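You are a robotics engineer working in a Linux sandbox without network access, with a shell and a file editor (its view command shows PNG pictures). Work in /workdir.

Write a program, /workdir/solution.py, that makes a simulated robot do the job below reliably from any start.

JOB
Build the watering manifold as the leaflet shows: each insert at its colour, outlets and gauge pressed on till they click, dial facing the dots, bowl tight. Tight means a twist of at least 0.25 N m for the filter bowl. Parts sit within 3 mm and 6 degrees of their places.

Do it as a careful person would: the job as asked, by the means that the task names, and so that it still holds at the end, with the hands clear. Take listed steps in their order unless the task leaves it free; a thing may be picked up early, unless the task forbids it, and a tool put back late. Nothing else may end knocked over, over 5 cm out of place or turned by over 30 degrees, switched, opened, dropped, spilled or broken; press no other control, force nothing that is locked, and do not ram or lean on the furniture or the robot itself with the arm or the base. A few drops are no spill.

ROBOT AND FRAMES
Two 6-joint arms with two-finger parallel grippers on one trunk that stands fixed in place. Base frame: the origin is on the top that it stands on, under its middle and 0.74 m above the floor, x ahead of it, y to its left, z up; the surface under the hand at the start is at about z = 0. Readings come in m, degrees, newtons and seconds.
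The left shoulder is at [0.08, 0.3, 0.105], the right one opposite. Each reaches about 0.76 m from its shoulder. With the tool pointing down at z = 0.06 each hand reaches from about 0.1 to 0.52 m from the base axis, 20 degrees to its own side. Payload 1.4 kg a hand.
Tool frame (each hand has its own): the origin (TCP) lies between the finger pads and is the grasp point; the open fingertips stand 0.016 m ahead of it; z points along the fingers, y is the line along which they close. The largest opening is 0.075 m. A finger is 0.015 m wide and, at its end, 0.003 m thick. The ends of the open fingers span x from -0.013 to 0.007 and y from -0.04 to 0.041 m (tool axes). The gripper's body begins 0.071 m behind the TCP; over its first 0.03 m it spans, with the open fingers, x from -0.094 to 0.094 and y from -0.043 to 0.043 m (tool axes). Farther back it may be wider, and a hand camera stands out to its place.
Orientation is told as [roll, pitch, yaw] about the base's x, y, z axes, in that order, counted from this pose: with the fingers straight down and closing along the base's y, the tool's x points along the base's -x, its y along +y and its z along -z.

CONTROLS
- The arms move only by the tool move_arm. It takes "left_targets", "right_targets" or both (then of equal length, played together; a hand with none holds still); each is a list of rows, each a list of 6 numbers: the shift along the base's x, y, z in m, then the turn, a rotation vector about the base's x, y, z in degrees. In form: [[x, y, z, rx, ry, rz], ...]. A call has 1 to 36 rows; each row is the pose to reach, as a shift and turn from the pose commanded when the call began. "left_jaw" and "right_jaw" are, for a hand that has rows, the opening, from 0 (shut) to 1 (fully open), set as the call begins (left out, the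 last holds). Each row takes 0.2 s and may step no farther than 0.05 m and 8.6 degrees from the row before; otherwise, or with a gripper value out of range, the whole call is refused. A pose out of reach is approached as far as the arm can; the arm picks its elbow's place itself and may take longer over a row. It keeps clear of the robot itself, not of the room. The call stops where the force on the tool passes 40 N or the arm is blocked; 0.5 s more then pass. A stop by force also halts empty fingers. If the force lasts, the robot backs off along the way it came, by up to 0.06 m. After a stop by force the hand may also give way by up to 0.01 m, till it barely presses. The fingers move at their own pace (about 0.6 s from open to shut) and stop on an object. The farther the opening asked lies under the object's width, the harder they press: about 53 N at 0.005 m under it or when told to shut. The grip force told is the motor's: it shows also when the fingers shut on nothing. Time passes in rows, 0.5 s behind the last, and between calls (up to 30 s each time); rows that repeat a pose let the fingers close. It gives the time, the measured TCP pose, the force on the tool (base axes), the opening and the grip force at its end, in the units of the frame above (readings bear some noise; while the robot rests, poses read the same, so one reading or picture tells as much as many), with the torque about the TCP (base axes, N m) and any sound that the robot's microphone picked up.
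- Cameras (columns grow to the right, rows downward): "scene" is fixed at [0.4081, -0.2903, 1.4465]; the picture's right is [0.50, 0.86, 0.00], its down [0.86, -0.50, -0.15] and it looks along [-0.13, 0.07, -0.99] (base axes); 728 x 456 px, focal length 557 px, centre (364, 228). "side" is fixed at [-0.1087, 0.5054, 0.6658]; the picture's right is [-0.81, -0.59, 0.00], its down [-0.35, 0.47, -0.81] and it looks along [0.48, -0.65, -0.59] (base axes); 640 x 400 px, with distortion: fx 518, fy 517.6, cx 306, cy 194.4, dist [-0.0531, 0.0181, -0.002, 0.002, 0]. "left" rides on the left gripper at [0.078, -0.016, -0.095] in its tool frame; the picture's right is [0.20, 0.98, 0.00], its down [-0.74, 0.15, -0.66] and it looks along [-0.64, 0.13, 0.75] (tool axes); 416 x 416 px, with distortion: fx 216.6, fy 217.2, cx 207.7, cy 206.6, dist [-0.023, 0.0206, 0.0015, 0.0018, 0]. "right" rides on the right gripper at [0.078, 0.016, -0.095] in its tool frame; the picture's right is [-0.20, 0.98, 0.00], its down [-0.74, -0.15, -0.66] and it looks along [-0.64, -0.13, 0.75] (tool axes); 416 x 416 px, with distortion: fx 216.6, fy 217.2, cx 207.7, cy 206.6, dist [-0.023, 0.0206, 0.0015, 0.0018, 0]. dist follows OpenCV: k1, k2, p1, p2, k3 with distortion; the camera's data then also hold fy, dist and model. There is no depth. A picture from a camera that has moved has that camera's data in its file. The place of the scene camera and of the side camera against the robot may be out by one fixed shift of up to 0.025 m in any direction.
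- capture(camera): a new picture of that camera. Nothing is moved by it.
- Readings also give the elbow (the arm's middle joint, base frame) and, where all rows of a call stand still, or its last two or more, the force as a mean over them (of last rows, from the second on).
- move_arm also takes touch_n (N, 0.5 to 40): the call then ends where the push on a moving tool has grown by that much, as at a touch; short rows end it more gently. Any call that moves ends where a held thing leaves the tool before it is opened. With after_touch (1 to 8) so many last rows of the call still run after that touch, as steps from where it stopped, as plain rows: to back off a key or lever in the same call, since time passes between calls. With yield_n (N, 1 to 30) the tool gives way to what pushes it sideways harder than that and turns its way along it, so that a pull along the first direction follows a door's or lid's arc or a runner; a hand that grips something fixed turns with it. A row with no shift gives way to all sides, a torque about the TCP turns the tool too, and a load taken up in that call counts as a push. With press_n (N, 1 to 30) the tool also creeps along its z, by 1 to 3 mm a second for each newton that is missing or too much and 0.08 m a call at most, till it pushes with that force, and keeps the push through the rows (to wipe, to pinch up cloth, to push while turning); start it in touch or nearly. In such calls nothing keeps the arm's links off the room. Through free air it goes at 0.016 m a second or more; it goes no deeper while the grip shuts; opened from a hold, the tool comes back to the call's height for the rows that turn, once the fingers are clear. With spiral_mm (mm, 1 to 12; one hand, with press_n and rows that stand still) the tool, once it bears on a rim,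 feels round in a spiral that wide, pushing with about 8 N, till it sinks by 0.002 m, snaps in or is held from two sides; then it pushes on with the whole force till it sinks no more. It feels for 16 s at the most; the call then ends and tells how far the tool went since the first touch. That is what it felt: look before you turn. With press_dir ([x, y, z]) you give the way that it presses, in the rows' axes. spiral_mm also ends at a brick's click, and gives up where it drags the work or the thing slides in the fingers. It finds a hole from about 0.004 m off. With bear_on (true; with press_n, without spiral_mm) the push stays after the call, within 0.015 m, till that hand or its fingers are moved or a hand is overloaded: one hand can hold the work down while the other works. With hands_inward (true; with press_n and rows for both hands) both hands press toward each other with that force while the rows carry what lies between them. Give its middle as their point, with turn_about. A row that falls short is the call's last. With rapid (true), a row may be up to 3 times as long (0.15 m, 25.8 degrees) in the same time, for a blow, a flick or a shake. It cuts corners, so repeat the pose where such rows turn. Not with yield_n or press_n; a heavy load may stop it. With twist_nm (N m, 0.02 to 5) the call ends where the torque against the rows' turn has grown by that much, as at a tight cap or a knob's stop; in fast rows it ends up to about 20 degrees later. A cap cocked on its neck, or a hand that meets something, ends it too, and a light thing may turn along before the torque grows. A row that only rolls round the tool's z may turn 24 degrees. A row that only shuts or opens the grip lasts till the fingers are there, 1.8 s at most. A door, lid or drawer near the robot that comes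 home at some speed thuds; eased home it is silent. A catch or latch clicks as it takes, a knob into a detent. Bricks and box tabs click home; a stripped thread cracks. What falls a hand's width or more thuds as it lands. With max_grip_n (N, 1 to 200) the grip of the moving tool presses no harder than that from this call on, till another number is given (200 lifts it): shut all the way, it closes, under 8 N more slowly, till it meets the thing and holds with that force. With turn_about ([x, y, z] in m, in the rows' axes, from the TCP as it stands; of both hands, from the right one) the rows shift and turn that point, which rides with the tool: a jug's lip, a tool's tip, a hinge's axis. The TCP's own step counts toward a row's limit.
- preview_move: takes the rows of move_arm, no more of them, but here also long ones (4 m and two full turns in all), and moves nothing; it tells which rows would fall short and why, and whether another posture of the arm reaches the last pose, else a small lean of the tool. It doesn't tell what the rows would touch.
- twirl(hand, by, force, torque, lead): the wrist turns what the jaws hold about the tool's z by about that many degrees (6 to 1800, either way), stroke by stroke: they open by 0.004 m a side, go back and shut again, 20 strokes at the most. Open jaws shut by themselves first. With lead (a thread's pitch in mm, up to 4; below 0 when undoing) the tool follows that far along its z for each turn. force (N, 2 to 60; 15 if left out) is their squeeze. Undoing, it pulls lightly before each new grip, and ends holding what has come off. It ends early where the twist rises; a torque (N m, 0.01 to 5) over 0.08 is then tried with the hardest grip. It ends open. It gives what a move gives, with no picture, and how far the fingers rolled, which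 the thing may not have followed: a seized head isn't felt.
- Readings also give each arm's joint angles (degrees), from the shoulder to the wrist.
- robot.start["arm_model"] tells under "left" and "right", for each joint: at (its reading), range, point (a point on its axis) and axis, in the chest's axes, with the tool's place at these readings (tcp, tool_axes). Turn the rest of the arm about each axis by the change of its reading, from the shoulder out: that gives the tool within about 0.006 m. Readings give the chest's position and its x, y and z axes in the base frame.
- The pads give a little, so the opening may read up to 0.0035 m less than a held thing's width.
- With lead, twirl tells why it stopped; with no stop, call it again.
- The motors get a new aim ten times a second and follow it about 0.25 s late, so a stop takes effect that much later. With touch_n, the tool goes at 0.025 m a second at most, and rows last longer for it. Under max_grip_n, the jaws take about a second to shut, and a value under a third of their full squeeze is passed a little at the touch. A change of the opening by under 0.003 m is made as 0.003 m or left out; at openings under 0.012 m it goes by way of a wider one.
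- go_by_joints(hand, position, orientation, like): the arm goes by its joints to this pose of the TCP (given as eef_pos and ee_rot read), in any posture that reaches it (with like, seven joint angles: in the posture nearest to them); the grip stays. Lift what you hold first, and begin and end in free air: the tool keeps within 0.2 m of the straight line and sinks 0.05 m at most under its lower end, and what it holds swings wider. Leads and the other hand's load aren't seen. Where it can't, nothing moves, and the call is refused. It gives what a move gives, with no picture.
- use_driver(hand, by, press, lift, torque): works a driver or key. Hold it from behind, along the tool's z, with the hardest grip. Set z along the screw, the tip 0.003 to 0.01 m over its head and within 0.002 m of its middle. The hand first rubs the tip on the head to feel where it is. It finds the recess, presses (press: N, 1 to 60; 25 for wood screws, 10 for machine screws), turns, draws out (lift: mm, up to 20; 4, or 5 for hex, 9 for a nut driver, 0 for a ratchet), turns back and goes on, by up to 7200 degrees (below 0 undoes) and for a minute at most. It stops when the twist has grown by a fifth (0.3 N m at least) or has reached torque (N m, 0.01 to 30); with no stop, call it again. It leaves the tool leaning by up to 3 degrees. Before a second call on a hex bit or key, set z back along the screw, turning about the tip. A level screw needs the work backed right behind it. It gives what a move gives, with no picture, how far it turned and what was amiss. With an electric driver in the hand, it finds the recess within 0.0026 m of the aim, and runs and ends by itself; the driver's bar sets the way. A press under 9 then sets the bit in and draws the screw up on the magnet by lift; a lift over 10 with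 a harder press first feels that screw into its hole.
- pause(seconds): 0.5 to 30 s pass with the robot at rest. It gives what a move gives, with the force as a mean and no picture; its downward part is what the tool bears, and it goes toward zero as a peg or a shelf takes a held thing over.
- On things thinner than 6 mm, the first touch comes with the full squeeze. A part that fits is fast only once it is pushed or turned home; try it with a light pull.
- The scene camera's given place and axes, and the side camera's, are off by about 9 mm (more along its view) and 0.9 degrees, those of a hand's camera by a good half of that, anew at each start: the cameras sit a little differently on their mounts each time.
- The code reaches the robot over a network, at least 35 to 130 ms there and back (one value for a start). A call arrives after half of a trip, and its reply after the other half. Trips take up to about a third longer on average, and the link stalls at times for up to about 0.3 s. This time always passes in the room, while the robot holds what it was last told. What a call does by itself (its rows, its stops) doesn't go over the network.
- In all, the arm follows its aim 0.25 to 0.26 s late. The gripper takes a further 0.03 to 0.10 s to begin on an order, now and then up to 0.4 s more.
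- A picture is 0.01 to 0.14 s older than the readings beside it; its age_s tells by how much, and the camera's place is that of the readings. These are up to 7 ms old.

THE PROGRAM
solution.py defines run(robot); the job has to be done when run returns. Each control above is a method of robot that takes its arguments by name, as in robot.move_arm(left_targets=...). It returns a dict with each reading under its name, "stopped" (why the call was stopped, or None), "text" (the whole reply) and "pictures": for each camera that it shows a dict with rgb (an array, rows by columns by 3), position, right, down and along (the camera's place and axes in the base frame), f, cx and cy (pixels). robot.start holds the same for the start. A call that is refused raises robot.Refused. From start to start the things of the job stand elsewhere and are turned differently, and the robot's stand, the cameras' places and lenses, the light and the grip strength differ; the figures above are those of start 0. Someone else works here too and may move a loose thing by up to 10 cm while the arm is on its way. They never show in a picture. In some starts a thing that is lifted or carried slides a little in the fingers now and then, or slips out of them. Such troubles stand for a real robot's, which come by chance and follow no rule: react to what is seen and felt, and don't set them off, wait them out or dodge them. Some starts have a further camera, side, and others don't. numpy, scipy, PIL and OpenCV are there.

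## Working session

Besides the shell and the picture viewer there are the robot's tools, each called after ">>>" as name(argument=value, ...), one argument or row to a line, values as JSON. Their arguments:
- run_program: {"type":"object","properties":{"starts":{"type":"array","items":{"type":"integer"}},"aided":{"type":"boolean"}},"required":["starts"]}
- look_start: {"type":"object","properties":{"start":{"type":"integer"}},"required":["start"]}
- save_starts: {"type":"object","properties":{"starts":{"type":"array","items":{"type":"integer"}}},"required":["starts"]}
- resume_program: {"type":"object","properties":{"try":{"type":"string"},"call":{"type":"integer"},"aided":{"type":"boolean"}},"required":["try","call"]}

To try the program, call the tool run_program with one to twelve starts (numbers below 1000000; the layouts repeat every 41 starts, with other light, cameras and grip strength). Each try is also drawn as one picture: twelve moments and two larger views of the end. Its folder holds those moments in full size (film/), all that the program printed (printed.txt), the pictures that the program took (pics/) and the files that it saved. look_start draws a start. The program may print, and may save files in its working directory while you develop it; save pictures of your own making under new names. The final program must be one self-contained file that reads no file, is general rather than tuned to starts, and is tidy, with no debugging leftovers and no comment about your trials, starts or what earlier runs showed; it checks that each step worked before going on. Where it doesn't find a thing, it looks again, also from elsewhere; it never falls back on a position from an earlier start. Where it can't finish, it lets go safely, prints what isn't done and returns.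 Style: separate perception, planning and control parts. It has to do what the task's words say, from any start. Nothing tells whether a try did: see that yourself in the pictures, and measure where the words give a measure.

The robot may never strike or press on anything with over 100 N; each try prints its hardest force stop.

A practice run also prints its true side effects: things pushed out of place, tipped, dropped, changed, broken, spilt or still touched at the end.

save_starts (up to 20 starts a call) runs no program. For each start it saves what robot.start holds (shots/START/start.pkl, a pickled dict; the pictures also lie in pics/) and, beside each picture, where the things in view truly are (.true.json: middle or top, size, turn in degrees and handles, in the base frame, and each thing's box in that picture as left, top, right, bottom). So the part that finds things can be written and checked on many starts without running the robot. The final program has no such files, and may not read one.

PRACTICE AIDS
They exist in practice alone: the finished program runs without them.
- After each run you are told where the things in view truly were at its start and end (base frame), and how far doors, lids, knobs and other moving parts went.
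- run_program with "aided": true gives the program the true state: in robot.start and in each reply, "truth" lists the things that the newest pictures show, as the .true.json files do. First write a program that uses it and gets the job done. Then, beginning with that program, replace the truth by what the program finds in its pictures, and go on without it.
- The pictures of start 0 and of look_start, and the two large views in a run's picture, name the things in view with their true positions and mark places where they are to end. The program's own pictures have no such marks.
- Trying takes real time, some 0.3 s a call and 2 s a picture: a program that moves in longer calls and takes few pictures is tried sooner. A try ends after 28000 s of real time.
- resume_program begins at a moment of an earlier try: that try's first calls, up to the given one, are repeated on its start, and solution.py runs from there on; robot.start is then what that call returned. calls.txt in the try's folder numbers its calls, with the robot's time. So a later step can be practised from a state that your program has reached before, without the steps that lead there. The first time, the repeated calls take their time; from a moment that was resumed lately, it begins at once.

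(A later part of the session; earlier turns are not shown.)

```bash
cd /workdir && sed -n 561,1130p solution.py
```

```text
    steps = np.arange(-half - slide, half + slide + 1) * cell
    pixels = view.project(middle + np.dstack([*np.meshgrid(steps, steps), np.zeros((len(steps),) * 2)]))
    shown = [visible_pieces(shape, pose, view.eye) for pose in poses]
    materials = sorted({piece.material for pieces in shown for piece in pieces} & set(MATERIALS))
    layers = [sample(view.evidence(material) * view.fresh, pixels, 0) for material in materials]
    alike = np.maximum(np.max(layers, axis=0), 0)
    results = []
    for pose, pieces in zip(poses, shown):
        drawing = np.zeros((2 * half + 1,) * 2, np.uint8)
        for piece in pieces:
            label = materials.index(piece.material) + 1 if piece.material in materials else 255
            fill_hull(drawing, cast(place(pose, piece.points)) + half, label)
        body = (drawing > 0).astype(np.uint8)
        rim = cv2.dilate(body, np.ones((7, 7), np.uint8)) - cv2.dilate(body, np.ones((3, 3), np.uint8))
        score = -0.7 * cv2.matchTemplate(alike, rim.astype(np.float32), cv2.TM_CCORR)
        for label, layer in enumerate(layers, 1):
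            score += cv2.matchTemplate(layer, (drawing == label).astype(np.float32), cv2.TM_CCORR)
        _, best, _, (column, row) = cv2.minMaxLoc(score)
        results.append((best * cell ** 2, shift((column - slide) * cell, (row - slide) * cell) @ pose))
    return sorted(results, key=lambda result: -result[0]) if ranked else results


def agreement(view, shape, pose):
    """Mean evidence over the thing's drawing (-3 to 3), and the share of it that is in the open."""
    drawing, pieces = draw(view, shape, pose)
    total = count = 0.0
    for label, piece in enumerate(pieces, 1):
        if piece.material in MATERIALS:
            weights = view.fresh[drawing == label]
            total += view.evidence(piece.material)[drawing == label] @ weights
            count += weights.sum()
    whole = cv2.contourArea(cv2.convexHull(view.project(place(pose, shape.points)).astype(np.float32)))
    return total / max(count, 1), view.fresh[drawing > 0].sum() / max(whole, 1)


def stands_out(view, shape, pose):
    """Whether bare bench, or what is known already, shows around the thing."""
    body = (draw(view, shape, pose)[0] > 0).astype(np.uint8)
    around = cv2.dilate(body, np.ones((13, 13), np.uint8)) > cv2.dilate(body, np.ones((5, 5), np.uint8))
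    return (view.bare()[around] | (view.fresh[around] == 0)).mean() > 0.55


def draw(view, shape, pose):
    pieces = visible_pieces(shape, pose, view.eye)
    drawing = np.zeros(view.open.shape, np.uint8)
    for label, piece in enumerate(pieces, 1):
        fill_hull(drawing, view.project(place(pose, piece.points)), label)
    return drawing, pieces


# ----- Fine fit: pull a model's edges onto the picture's edges. -----

@dataclass
class Edges:
    """Points of a model, the picture's normal at each, and how far off the picture's edge lies.

    The weights tell how plain each edge is, the dues how surely it ought to show.
    """
    points: np.ndarray
    normals: np.ndarray
    offsets: np.ndarray
    weights: np.ndarray
    dues: np.ndarray


def scan_lines(view, points, normals, reach):
    steps = np.arange(-reach - 1.5, reach + 1.6, 0.5)
    return steps[2:-2], view.project(points)[:, None] + steps[:, None] * normals[:, None]


def strongest(points, normals, steps, strength, reach, gate=1.0, due=1.0):
    """Picks the strongest step near the middle of each scan line, to a fraction of a pixel."""
    rows = np.arange(len(points))
    peaks = (strength[:, 1:-1] >= strength[:, :-2]) & (strength[:, 1:-1] >= strength[:, 2:])
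    merit = (strength * gate * np.exp(-0.5 * (steps / reach) ** 2))[:, 1:-1] * peaks
    best = merit.argmax(1) + 1
    before, peak, after = (strength[rows, best + k] for k in (-1, 0, 1))
    offsets = steps[best] + 0.25 * np.clip((before - after) / np.minimum(before - 2 * peak + after, -1e-6), -2, 2)
    return Edges(points, normals, offsets, np.clip((merit[rows, best - 1] - 6) / 30, 0, 1), np.full(len(rows), due))


def marked_edges(view, points, tangents, outward, contrast, reach):
    """Finds edges whose change of colour, going outward, is known."""
    pixels = view.project(points)
    normals = unit((view.project(points + 0.1 * tangents) - pixels)[:, ::-1] * (1, -1))
    across = ((view.project(points + outward) - pixels) * normals).sum(1)
    normals *= np.sign(across)[:, None]
    steps, lines = scan_lines(view, points, normals, reach)
    signal = (sample(view.rgb, lines) * unit(contrast)[:, None]).sum(2)
    edges = strongest(points, normals, steps, signal[:, 4:] - signal[:, :-4], reach)
    edges.weights *= (sample(view.open, pixels, 0) > 0.99) & (np.abs(across) > 0.3)
    return edges


def leaving(view, material, lines):
    """For each step along the scan lines: how sure it is that the material ends there, from 0 to 1."""
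    if material in ("mirror", "steel"):
        return 0.8
    inward = np.pad(sample(view.evidence(material), lines), ((0, 0), (2, 2)), "edge")
    return np.clip((inward[:, :-8] - inward[:, 8:]) / 2, 0, 1)


def shape_edges(view, shape, pose, reach):
    """Finds the outlines between the thing's materials and around it."""
    drawing, pieces = draw(view, shape, pose)
    names = np.array([""] + [piece.material for piece in pieces])
    limit = np.subtract(view.size, 1)
    found = []
    for piece in (p for p in pieces if p.material in (*MATERIALS, "hollow", "mirror")):
        world = place(pose, piece.points)
        pixels = view.project(world)
        loop = cv2.convexHull(pixels.astype(np.float32), returnPoints=False)[:, 0]
        loop = np.r_[loop, loop[0]]
        run = np.r_[0, np.cumsum(length(np.diff(pixels[loop], axis=0)))]
        if not 6 < run[-1] < 3000:
            continue
        spots = np.arange(0.7, run[-1], max(2.0, run[-1] / 120))
        points = np.stack([np.interp(spots, run, world[loop, k]) for k in range(3)], 1)
        index = np.searchsorted(run, spots)
        normals = unit(pixels[loop[index]] - pixels[loop[index - 1]])[:, ::-1] * (1, -1)
        pixels = view.project(points)
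        inner, outer = (names[drawing[tuple(np.clip(np.round(pixels + side * normals), 0, limit).astype(int).T[::-1])]]
                        for side in (-1.2, 2.0))
        keep = (inner == piece.material) & (outer != piece.material)
        keep &= sample(view.open, pixels + 2 * normals, 0) * sample(view.open, pixels - 2 * normals, 0) > 0.99
        material = piece.material
        if material == "hollow":
            material, normals = shape.pieces[0].material, -normals
        if keep.any():
            steps, lines = scan_lines(view, points[keep], normals[keep], reach + 0.5)
            colours = sample(view.rgb, lines)
            found.append(strongest(points[keep], normals[keep], steps, length(colours[:, 4:] - colours[:, :-4]),
                                   reach, leaving(view, material, lines), 0.3 if material == "mirror" else 1.0))
    if not found:
        return Edges(np.zeros((0, 3)), np.zeros((0, 2)), *np.zeros((3, 0)))
    return Edges(*(np.concatenate([getattr(e, name) for e in found]) for name in Edges.__annotations__))


def spread(shifts, turns, axes=np.eye(4)):
    """Information matrix of a pose that is known within these deviations along the given axes."""
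    both = np.kron(np.eye(2), axes[:3, :3])
    return both @ np.diag(1.0 / np.r_[np.broadcast_to(shifts, 3), np.broadcast_to(turns, 3)] ** 2) @ both.T


@dataclass
class Fit:
    pose: np.ndarray
    support: float
    share: float
    information: np.ndarray


def fit_pose(view, find_edges, pose, prior, pivot, reaches=(3, 2.5, 2, 2), expected=None, swell=1e-3):
    """Robust least squares on the edges that find_edges(view, pose, reach) gives.

    The prior is the information about the expected pose, at the pivot (in the thing's frame).
    All edges may seem swollen alike, by about swell pixels, so that size tells little of distance.
    The support is the number of edge points that lie on the model at the end; share is their share.
    """
    expected = pose if expected is None else expected
    known = np.pad(prior, (0, 1))
    known[6, 6] = swell ** -2
    for reach in reaches:
        about = place(pose, pivot)
        edges = find_edges(view, pose, reach)
        local = (edges.points - view.eye) @ view.pose[:3, :3]
        scaled = edges.normals * view.focal / local[:, 2:]
        push = np.c_[scaled, -(scaled * local[:, :2]).sum(1) / local[:, 2]] @ view.pose[:3, :3].T
        rows = np.c_[push, np.cross(edges.points - about, push) * RAD, np.ones(len(push))]
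        step, pull = np.zeros(7), np.r_[prior @ gap(pose, expected, pivot), 0]
        for width in (reach / 2, reach / 3, reach / 4, reach / 4):
            robust = edges.weights / (1 + ((edges.offsets - rows @ step) / width) ** 2) / EDGE_NOISE ** 2
            information = rows.T @ (rows * robust[:, None])
            step = np.linalg.solve(information + known, rows.T @ (robust * edges.offsets) + pull)
        pose = nudged(pose, step[:6], about)
    support = edges.dues @ ((np.abs(edges.offsets - rows @ step) < 0.8) & (edges.weights > 0.1))
    return Fit(pose, support, support / max(edges.dues.sum(), 1), information[:6, :6])


EDGE_NOISE = 0.8


def fit_shape(view, shape, pose, prior, **options):
    return fit_pose(view, lambda seen, now, reach: shape_edges(seen, shape, now, reach),
                    pose, prior, shape.middle, swell=0.4, **options)


# ----- The board as the landmark for all cameras. -----

def board_marks():
    """Edge points with outward direction, colour change and the range of facing that shows them."""
    dots = ((50, 90, 170), (215, 175, 40), (200, 50, 50), (215, 205, 195), (60, 135, 60))
    wood, top, marks = np.array([190, 135, 85]), BOARD_HIGH[2], []

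    def add(points, outward, contrast, facing=(-1, 1)):
        marks.append(np.c_[points, np.broadcast_to(outward, points.shape),
                           np.tile(np.r_[contrast, facing], (len(points), 1))])

    def add_circle(x, y, z, radius, count, *more):
        add(circle(radius, z, count, x, y), circle(1, 0, count), *more)

    for x, dot in zip(PORT_X, dots):
        add_circle(x, DOT_Y, top, DOT_RADIUS, 24, wood - dot)
        add_circle(x, 0, 54.47, 5.77, 16, (1, 1, 1))
    add_circle(GAUGE_X, 0, 56.65, 5.24, 16, (1, 1, 0))
    add_circle(GAUGE_X, 0, 56.65, 10.79, 24, (-1, -0.8, 0.5), (-1, 0))
    add_circle(HEAD_X, 0, 59.23, 13.3, 32, (1, 1, 1), (0, 1))
    foot = circle(HEAD_RADIUS, top, 48, HEAD_X)
    foot = foot[np.abs(foot[:, 1]) > 23]
    add(foot, unit(foot - (HEAD_X, 0, top)), (1, 0.5, 0), (0.1, 1))
    (x0, y0, _), (x1, y1, _) = BOARD_LOW, BOARD_HIGH
    for a, b, outward in (((x0, y0), (x1, y0), (0, -1, 0)), ((x0, y1), (x1, y1), (0, 1, 0)),
                          ((x0, y0), (x0, y1), (-1, 0, 0)), ((x1, y0), (x1, y1), (1, 0, 0))):
        add(along([(*a, top), (*b, top)], 7)[0], outward, (-1, 1, 0.3), (-1, 0.02))
        add(along([(*a, 0), (*b, 0)], 14)[0], outward, (-1, 1, 0.3), (0.1, 1))
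    for side in (-1, 1):
        add(along([(-185, side * BODY_HALF, top), (115, side * BODY_HALF, top)], 7)[0],
            (0, side, 0), (1, 0.5, 0), (0.1, 1))
    return np.vstack(marks)


BOARD_MARKS = board_marks()


def board_edges(view, pose, reach, mounted=()):
    """Finds the board's marks, but for those behind the manifold or a mounted part (points, in its frame)."""
    points, outward, contrast, facing = np.split(BOARD_MARKS, (3, 6, 9), axis=1)
    eye = place(inverse(pose), view.eye)
    sight = unit(eye - points)
    turned = (outward * sight).sum(1)
    shown = (turned > facing[:, 0]) & (turned < facing[:, 1])

    def crossing(z):
        return (points + sight * ((z - points[:, 2]) / sight[:, 2])[:, None]).T[:2]

    for z in (18, 26, 34, BODY_TOP, PORT_TOP):
        x, y = crossing(z)
        behind = (np.abs(y) < (BODY_HALF + 1.5 if z <= BODY_TOP else 12)) & (x > -285) & (x < 122)
        behind |= np.hypot(x - HEAD_X, y) < (HEAD_RADIUS + 2 if z <= BODY_TOP else 20)
        shown &= ~behind | (points[:, 2] > 20) | (facing[:, 0] > 0) & (points[:, 2] > 5)
    for part in mounted:
        low, high = part.min(0), part.max(0)
        for z in np.arange(high[2], low[2], -6):
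            x, y = crossing(z)
            shown &= (np.hypot(x - (low[0] + high[0]) / 2, y) > (high[0] - low[0]) / 2 + 2) | (points[:, 2] > z)
    world = place(pose, points)
    shown &= view.sees(world)
    shown[0] |= not shown.any()
    outward = outward[shown] @ pose[:3, :3].T
    return marked_edges(view, world[shown], np.cross(pose[:3, 2], outward), outward, contrast[shown], reach)


# ----- The fingers, which tell where a hand's camera sits on its mount. -----

def hide_finger(view, tool, sign, opening, margin):
    for rows in (slice(0, 5), slice(4, 8), slice(7, None)):
        view.hide(place(tool, finger_points(sign, opening, rows)), margin)


def hide_gripper(view, tool, opening):
    for sign in (-1, 1):
        hide_finger(view, tool, sign, opening, 2)
    view.hide(place(tool, corners((-94, -65, -110), (8, 65, -56))), 4)


def view_of_load(view, tool, opening):
    """The view with no more of the gripper hidden than the finger that stands in front of a thin part."""
    view, aside = view.unmasked(), place(inverse(tool), view.eye)[1]
    if opening / 2 < abs(aside):
        hide_finger(view, tool, np.sign(aside), opening, 0)
    return view


def finger_marks(opening):
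    """Edge points of both fingers in the tool frame, with tangent and outward direction."""
    marks = []
    for sign in (-1, 1):
        z = FINGER_Z[1:-1]
        outer = np.c_[FINGER_FRONT + 0 * z, FINGER_THICK[1:-1], z]
        inner = np.c_[FINGER_BACK[1:7], pad_recess(z[:6]), z[:6]]
        tip = [(FINGER_FRONT, 0.6, FINGER_TIP), (FINGER_FRONT, 1.6, FINGER_TIP)]
        for line, outward, spacing in ((outer, (0, 1, 0), 2), (inner, (0, -1, 0), 3), (tip, (0, 0, 1), 0.25)):
            points, tangents = along((np.array(line) + (0, opening / 2, 0)) * (1, sign, 1), spacing)
            marks.append(np.c_[points, tangents, np.tile(np.multiply(outward, (1, sign, 1)), (len(points), 1))])
    return np.split(np.vstack(marks), 3, axis=1)


def find_camera_mount(pictures, nominal, opening):
    """The camera's pose in the tool frame, from pictures of the open fingers; None if unclear."""
    view = View({**pictures[0], "rgb": np.mean([p["rgb"] for p in pictures], axis=0)}, nominal)
    points, tangents, outward = finger_marks(opening)
    brightness = cv2.GaussianBlur(np.log(view.rgb.mean(2) + 20), (0, 0), 1)
    random, best = np.random.default_rng(0), np.zeros(3)
    for scatter in (6, 3, 1.5, 0.7):
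        shifts = best + (random.normal(size=(600, 3)) * scatter * (0.7, 0.7, 1.4)) @ nominal[:3, :3].T
        shifts[0] = best
        pixels = view.project(points + shifts[:, None])
        aside = 2 * unit(view.project(points + 0.1 * outward + shifts[:, None]) - pixels)
        steps = np.clip(sample(brightness, pixels + aside) - sample(brightness, pixels - aside), -0.2, 0.4)
        best = shifts[steps.sum(1).argmax()]

    def edges(seen, tool, reach):
        return marked_edges(seen, place(tool, points), tangents, outward, np.ones_like(points), reach)

    fit = fit_pose(view, edges, shift(*best), spread((3.5, 3.5, 6), 0.35, nominal), nominal[:3, 3],
                   (4, 3, 2, 2), np.eye(4))
    return inverse(fit.pose) @ nominal if fit.support > 0.7 * len(points) else None


def find_board(view):
    """The board's pose from an overview, in which it may stand anywhere on the bench."""
    about = BOARD.middle * (1, 1, 0)
    poses = [flat(330, -200, yaw) @ shift(*-about) for yaw in range(0, 360, 6)]
    pose = match(view, BOARD, poses, 360, 7)[0][1]
    pose = match(view, BOARD, [nudged(pose, (0, 0, 0, 0, 0, yaw), place(pose, about)) for yaw in range(-4, 5)], 12, 2.5)
    return fit_pose(view, board_edges, pose[0][1], spread((30, 30, 20), (0.7, 0.7, 10)), about, (3, 2, 1.5, 1.5))


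def sight_board(view, board, mounted, pivot, doubt):
    """The board as a hand camera shows it, if it is within doubt mm of its expected pose; else None."""
    local = place(inverse(board), pivot)
    prior = spread(doubt, doubt / 6 + 0.5)
    starts = [board]
    if doubt > 8:
        poses = [nudged(board, (0, 0, z, 0, 0, yaw), pivot) for z in (-10, 0, 10) for yaw in range(-10, 11, 2)]
        starts += [pose for _, pose in match(view, BOARD, poses, doubt, 3)[:4]]
    reaches = (9, 7, 5, 4, 3, 2, 2) if doubt > 8 else (5, 3, 2, 2)
    edges = functools.partial(board_edges, mounted=mounted)
    fit = max((fit_pose(view, edges, start, prior, local, reaches) for start in starts),
              key=lambda candidate: candidate.support)
    return fit if fit.support > (60 if doubt > 8 else 25) and fit.share > 0.55 else None


def sight_uprights(view, board):
    """The board as the gauge's port and the mounted bowl show it, which they do from the side too; else None."""
    shape = Shape().drum("brass", 10.8, BODY_TOP, 56.65, 0.5, x=GAUGE_X)
    shape.pieces += [replace(piece, points=piece.points + (HEAD_X, 0, BOWL_HOME), level=piece.level + BOWL_HOME)
                     for piece in SHAPES["bowl"].pieces]
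    fit = fit_pose(view, lambda seen, now, reach: shape_edges(seen, shape, now, reach), board,
                   spread(2.5, 0.5), (GAUGE_X, 0, GAUGE_PORT_TOP), (4, 3, 2, 2), swell=0.4)
    return fit if fit.support > 100 and fit.share > 0.6 else None


class Calibration:
    """How an arm truly stands for given readings, learnt from sightings of the board.

    The unknowns are the joints' offsets, their sag under the arm's weight, the pose of the
    arm's foot, and the camera's pose on its mount.
    """
    GUESS = np.r_[np.zeros(6), 0.2, 1.0, 0.4, 0, 0, 0, 0, -0.6, 0, np.zeros(6)]
    DOUBT = np.r_[3, 3, 3, 4, 4, 4, 0.2, 0.4, 0.3, 10, 10, 1.5, 0.25, 0.35, 0.001, 3.5, 3.5, 6, 0.35, 0.35, 0.35]

    def __init__(self, side, mount):
        self.side, self.base_mount = side, mount
        self.doubt, self.sightings = self.DOUBT.copy(), []
        self.take(self.GUESS)

    def take(self, values):
        self.values = values
        self.foot = nudged(np.eye(4), values[9:15], ARM_BASE[self.side])
        self.mount = nudged(self.base_mount, values[15:])

    def set_mount(self, mount):
        self.base_mount = self.mount = mount
        self.doubt[15:] = 0.8, 0.8, 0.8, 0.3, 0.3, 0.3

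    def error(self, joints):
        upper, hand, bend = joints[..., 1] * RAD, joints[..., 1:4].sum(-1) * RAD, joints[..., 4] * RAD
        load = np.stack([np.sin(upper), np.sin(hand) * np.cos(bend), np.sin(bend) * np.cos(hand)], -1)
        return self.values[:6] + load * self.values[6:9] @ np.eye(6)[[1, 3, 4]]

    def tool(self, read):
        return self.foot @ forward(self.side, read + self.error(read))

    def readings_for(self, tool):
        """The joint readings at which the tool has this pose."""
        joints = solve_joints(self.side, inverse(self.foot) @ tool)
        return joints - self.error(joints - self.error(joints))

    def add(self, read, view, fit, pivot):
        noise = np.linalg.inv(fit.information + spread(30, 10)) + np.linalg.inv(spread(0.45, 0.25))
        weight = np.linalg.cholesky(np.linalg.inv(noise)).T
        self.sightings.append((read, inverse(view.pose) @ fit.pose, pivot, weight))

    def solve(self, board, leading):
        """Fits the unknowns. The leading arm's swing defines the world, so it places the board too."""
        doubt = np.r_[self.doubt, (60, 60, 10) if leading else (1e-3,) * 3]
        if leading:
            doubt[[0, 9, 10]] = 1e-3

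        def moved(scaled):
            step = scaled * doubt
            self.take(self.GUESS + step[:-3])
            return board @ flat(*step[-3:])

        def misfit(scaled):
            now = moved(scaled)
            errors = [weight @ gap(now, self.tool(read) @ self.mount @ seen, pivot)
                      for read, seen, pivot, weight in self.sightings]
            return np.concatenate([scaled] + [error / (1 + error @ error / 30) ** 0.25 for error in errors])

        return moved(least_squares(misfit, np.r_[self.values - self.GUESS, 0, 0, 0] / doubt, xtol=1e-4, ftol=1e-4).x)


def hide_arm(view, side, joints, margin):
    """Hides the grey pixels on an arm's foot, links and hand; margin is in mm."""
    links = link_poses(side, joints)
    foot = ARM_BASE[side] * (1, 1, 0)
    bends = [foot, links[1][:3, 3], links[2][:3, 3], place(links[2], (-60, 0, 60)), links[3][:3, 3], links[4][:3, 3],
             place(links[3], (-70, 0, 74))]
    ball = np.vstack([place(turn(axis, 90), circle(48 + margin, count=8)) for axis in range(3)])
    blocks = [np.vstack([a + ball, b + ball]) for a, b in zip(bends, bends[1:])]
    for pose, low, high in ((shift(*foot), (-38, -102, 0), (38, 102, 20)), (links[-1], (-95, -60, -166), (8, 60, -45)),
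                            (links[-1], (-20, -45, -45), (8, 45, 16)), (links[-1], (0, -36, -135), (103, 36, -80))):
        blocks.append(place(pose, corners(np.subtract(low, margin), np.add(high, margin))))
    hide_grey(view, blocks)


def hide_grey(view, blocks):
    covered = np.zeros(view.open.shape, np.uint8)
    for points in blocks:
        if view.in_front(points).all():
            fill_hull(covered, view.project(points), 1)
    grey = np.max([view.evidence(material) for material in ("dark", "white", "steel", "glass")], axis=0) > -0.5
    view.open[(covered > 0) & (cv2.dilate(grey.astype(np.uint8), np.ones((3, 3), np.uint8)) > 0)] = 0
    view.fresh *= view.open


def hide_robot(view, postures, margin):
    for side, joints in postures.items():
        hide_arm(view, side, joints, margin)
    ring = circle(55 + margin, count=12)
    hide_grey(view, [np.vstack([low + ring, high + ring]) for low, high in zip(MAST, MAST[1:])])


def within_work_area(board, points):
    """How far each point lies inside the work area."""
    local = place(inverse(board), points)[:, :2]
    return np.c_[local - WORK_AREA[0], WORK_AREA[1] - local, points[:, 0] - BENCH_EDGE].min(1)


def hide_surroundings(view, board):
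    """Leaves out what lies beyond the work area."""
    rows, columns = np.nonzero(view.fresh)
    view.fresh[rows, columns] = within_work_area(board, view.on_plane(np.c_[columns, rows], 20)) > 0


# ----- Finding the things on the bench. -----

def find_large(view, kind, board):
    """The leaflet behind the board, or the tool case or the hose beside it; None if it isn't seen."""
    shape = SHAPES[kind]
    ahead, reach, yaws, least = {"leaflet": (220, 280, range(-30, 31, 10), 30000), "hose": (0, 620, [0], 8000),
                                 "case": (0, 720, range(0, 180, 10), 20000)}[kind]
    _, pose = match(view, shape, [board @ flat(0, ahead, yaw) for yaw in yaws], reach, 10)[0]
    score, pose = match(view, shape, [pose @ turn(2, yaw) for yaw in range(-6, 7, 2)], 30, 4)[0]
    if score < least:
        return None
    return Thing(kind, fit_shape(view, shape, pose, spread((10, 10, 0.1), (0.01, 0.01, 3))).pose)


def outline(view, points, margin):
    """A mask of a convex thing and of what lies within margin mm around it."""
    pad = circle(1.5 + margin * view.focal[0] / length(points.mean(0) - view.eye), count=8)[:, :2]
    covered = np.zeros(view.open.shape, np.uint8)
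    fill_hull(covered, (view.project(points)[:, None] + pad).reshape(-1, 2), 1)
    return covered > 0


def grown(mask):
    return cv2.dilate(mask.astype(np.uint8), np.ones((2, 2))) > 0


def explain_leaflet(view, leaflet, margin):
    """Hides the printed sheet and its foot, but for its lowest strip, in front of which a part may show."""
    sheet, half = leaflet.pose @ turn(0, LEAFLET_SLOPE), LEAFLET_HALF + margin
    view.hide(place(sheet, corners((-half, 45, 0), (half, LEAFLET_TALL + margin, 0))))
    view.hide(place(leaflet.pose, corners((-half, 60, 0), (half, 200, 0))))
    printed = (view.evidence("white") > view.evidence("steel") + 1) | (view.evidence("wood") > -0.3)
    view.fresh[outline(view, leaflet.points, margin) & grown(printed)] = 0


def explain(view, thing, margin):
    """Marks the pixels on and around a known thing that have its colours."""
    if thing.kind == "leaflet" and view.in_front(thing.points).any():
        explain_leaflet(view, thing, margin)
    elif view.in_front(thing.middle)[0]:
        for piece in visible_pieces(thing.shape, thing.pose, view.eye):
            if piece.material in MATERIALS:
                names = LOOKALIKES.get(piece.material, [piece.material])
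                alike = np.max([view.evidence(name) for name in names], axis=0) > -0.3
                view.fresh[outline(view, place(thing.pose, piece.points), margin) & grown(alike)] = 0


LOOKALIKES = {"glass": ("glass", "white", "steel"), "steel": ("steel", "white", "glass", "dark"),
              "white": ("white", "steel"), "brass": ("brass", "yellow", "orange"), "paint": ("paint", "green"),
              "dark": ("dark", "steel"), "orange": ("orange", "red", "brass"), "red": ("red", "orange")}

# For each kind: the materials that give it away, the size of their patch, and the agreement that it needs.
TELLTALES = {
    "strip": (("wood",), 70, 1.0), "holder": (("wood",), 45, 1.0), "rest": (("wood",), 36, 1.0),
    "bowl": (("blue",), 50, 1.5), "ring": (("red",), 70, 1.2), "screen": (("orange",), 24, 0.8),
    "gauge": (("steel", "white", "brass"), 36, 0.6), "outlet": (("glass", "dark"), 28, 0.5),
    **{colour: ((colour,), 14, 1.0) for colour in COLOURS},
}


def blobs(view, kind, area, count):
    """The likeliest points, just over the bench, for a thing of this kind."""
    materials, size, _ = TELLTALES[kind]
    (x0, y0), (x1, y1) = area
    grid = np.dstack(np.meshgrid(np.arange(x0, x1, size / 6), np.arange(y0, y1, size / 6), 18))
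    evidence = np.max([view.evidence(material) for material in materials], axis=0)
    strength = sample(np.maximum(evidence, -0.5) * view.fresh, view.project(grid), 0)
    strength = strength * ((grid - view.eye) @ view.pose[:3, 2] > 40)
    strength = cv2.GaussianBlur(strength, (0, 0), 1.8) - cv2.GaussianBlur(np.maximum(strength, 0), (0, 0), 6)
    peaks = (strength >= cv2.dilate(strength, np.ones((9, 9), np.uint8))) & (strength > 0.15)
    return grid[peaks][np.argsort(-strength[peaks])[:count]]


@functools.lru_cache(maxsize=None)
def stances(kind):
    """The ways in which a thing rests on a level top, each with how likely it is."""
    if kind not in PARTS or kind == "ring":
        return [(turn(2, yaw), 1) for yaw in range(0, {"strip": 180, "holder": 90}.get(kind, 1), 6)]
    yaws, tall = range(0, 360, 20), 2 * SHAPES[kind].middle[2]
    ways = [(turn(2, yaw), 1) for yaw in (yaws if kind == "gauge" else [0])]
    ways += [(lying(kind, 0, 0, yaw, 0, flip), 0.8 if kind in COLOURS else 1)
             for yaw in yaws for flip in range(1 + (kind == "gauge"))]
    if kind in (*COLOURS, "bowl"):
        ways.append((shift(z=tall) @ turn(0, 180), 0.5))
    if kind in COLOURS:
        ways += [(shift(z=3) @ turn(2, yaw) @ turn(1, 40), 0.6) for yaw in range(0, 360, 30)]
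    if kind == "gauge":
        ways += [(shift(z=4.3) @ turn(2, yaw) @ turn(1, 67), 0.9) for yaw in yaws]
    return ways


def tops_under(point, things, margin):
    """The heights of the flat wooden tops that lie under a point, and of the bench if it shows there."""
    tops, bare = [], True
    for thing in things:
        if thing.kind in ("board", "strip", "holder"):
            solid = thing.solids[0]
            outside = (np.abs(place(inverse(solid.pose), point)) - solid.half)[:2].max()
            tops += [2 * solid.half[2]] * int(outside < margin)
            bare &= outside > -margin
    return tops + [0.0] * int(bare)


def sockets(kind, things):
    """The points at which a part's foot stands in the thing that is made for it."""
    points = []
    for thing in things:
        if thing.kind == "strip" and kind in COLOURS:
            points += [place(thing.pose, (x, 0, STRIP_FLOOR)) for x in range(-96, 97, 3)]
        if thing.kind == "holder" and kind == "gauge":
            points.append(place(thing.pose, (0, 0, HOLDER_FLOOR)))
    return points


def rests_on_wood(view, point):
    """Whether the ring's wooden rest shows in the middle of a ring near the point."""
    return sample(view.evidence("wood"), view.project(point + np.vstack([circle(4), circle(9)]))).mean() > 0


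@dataclass
class Sighting:
    thing: Thing
    score: float
```

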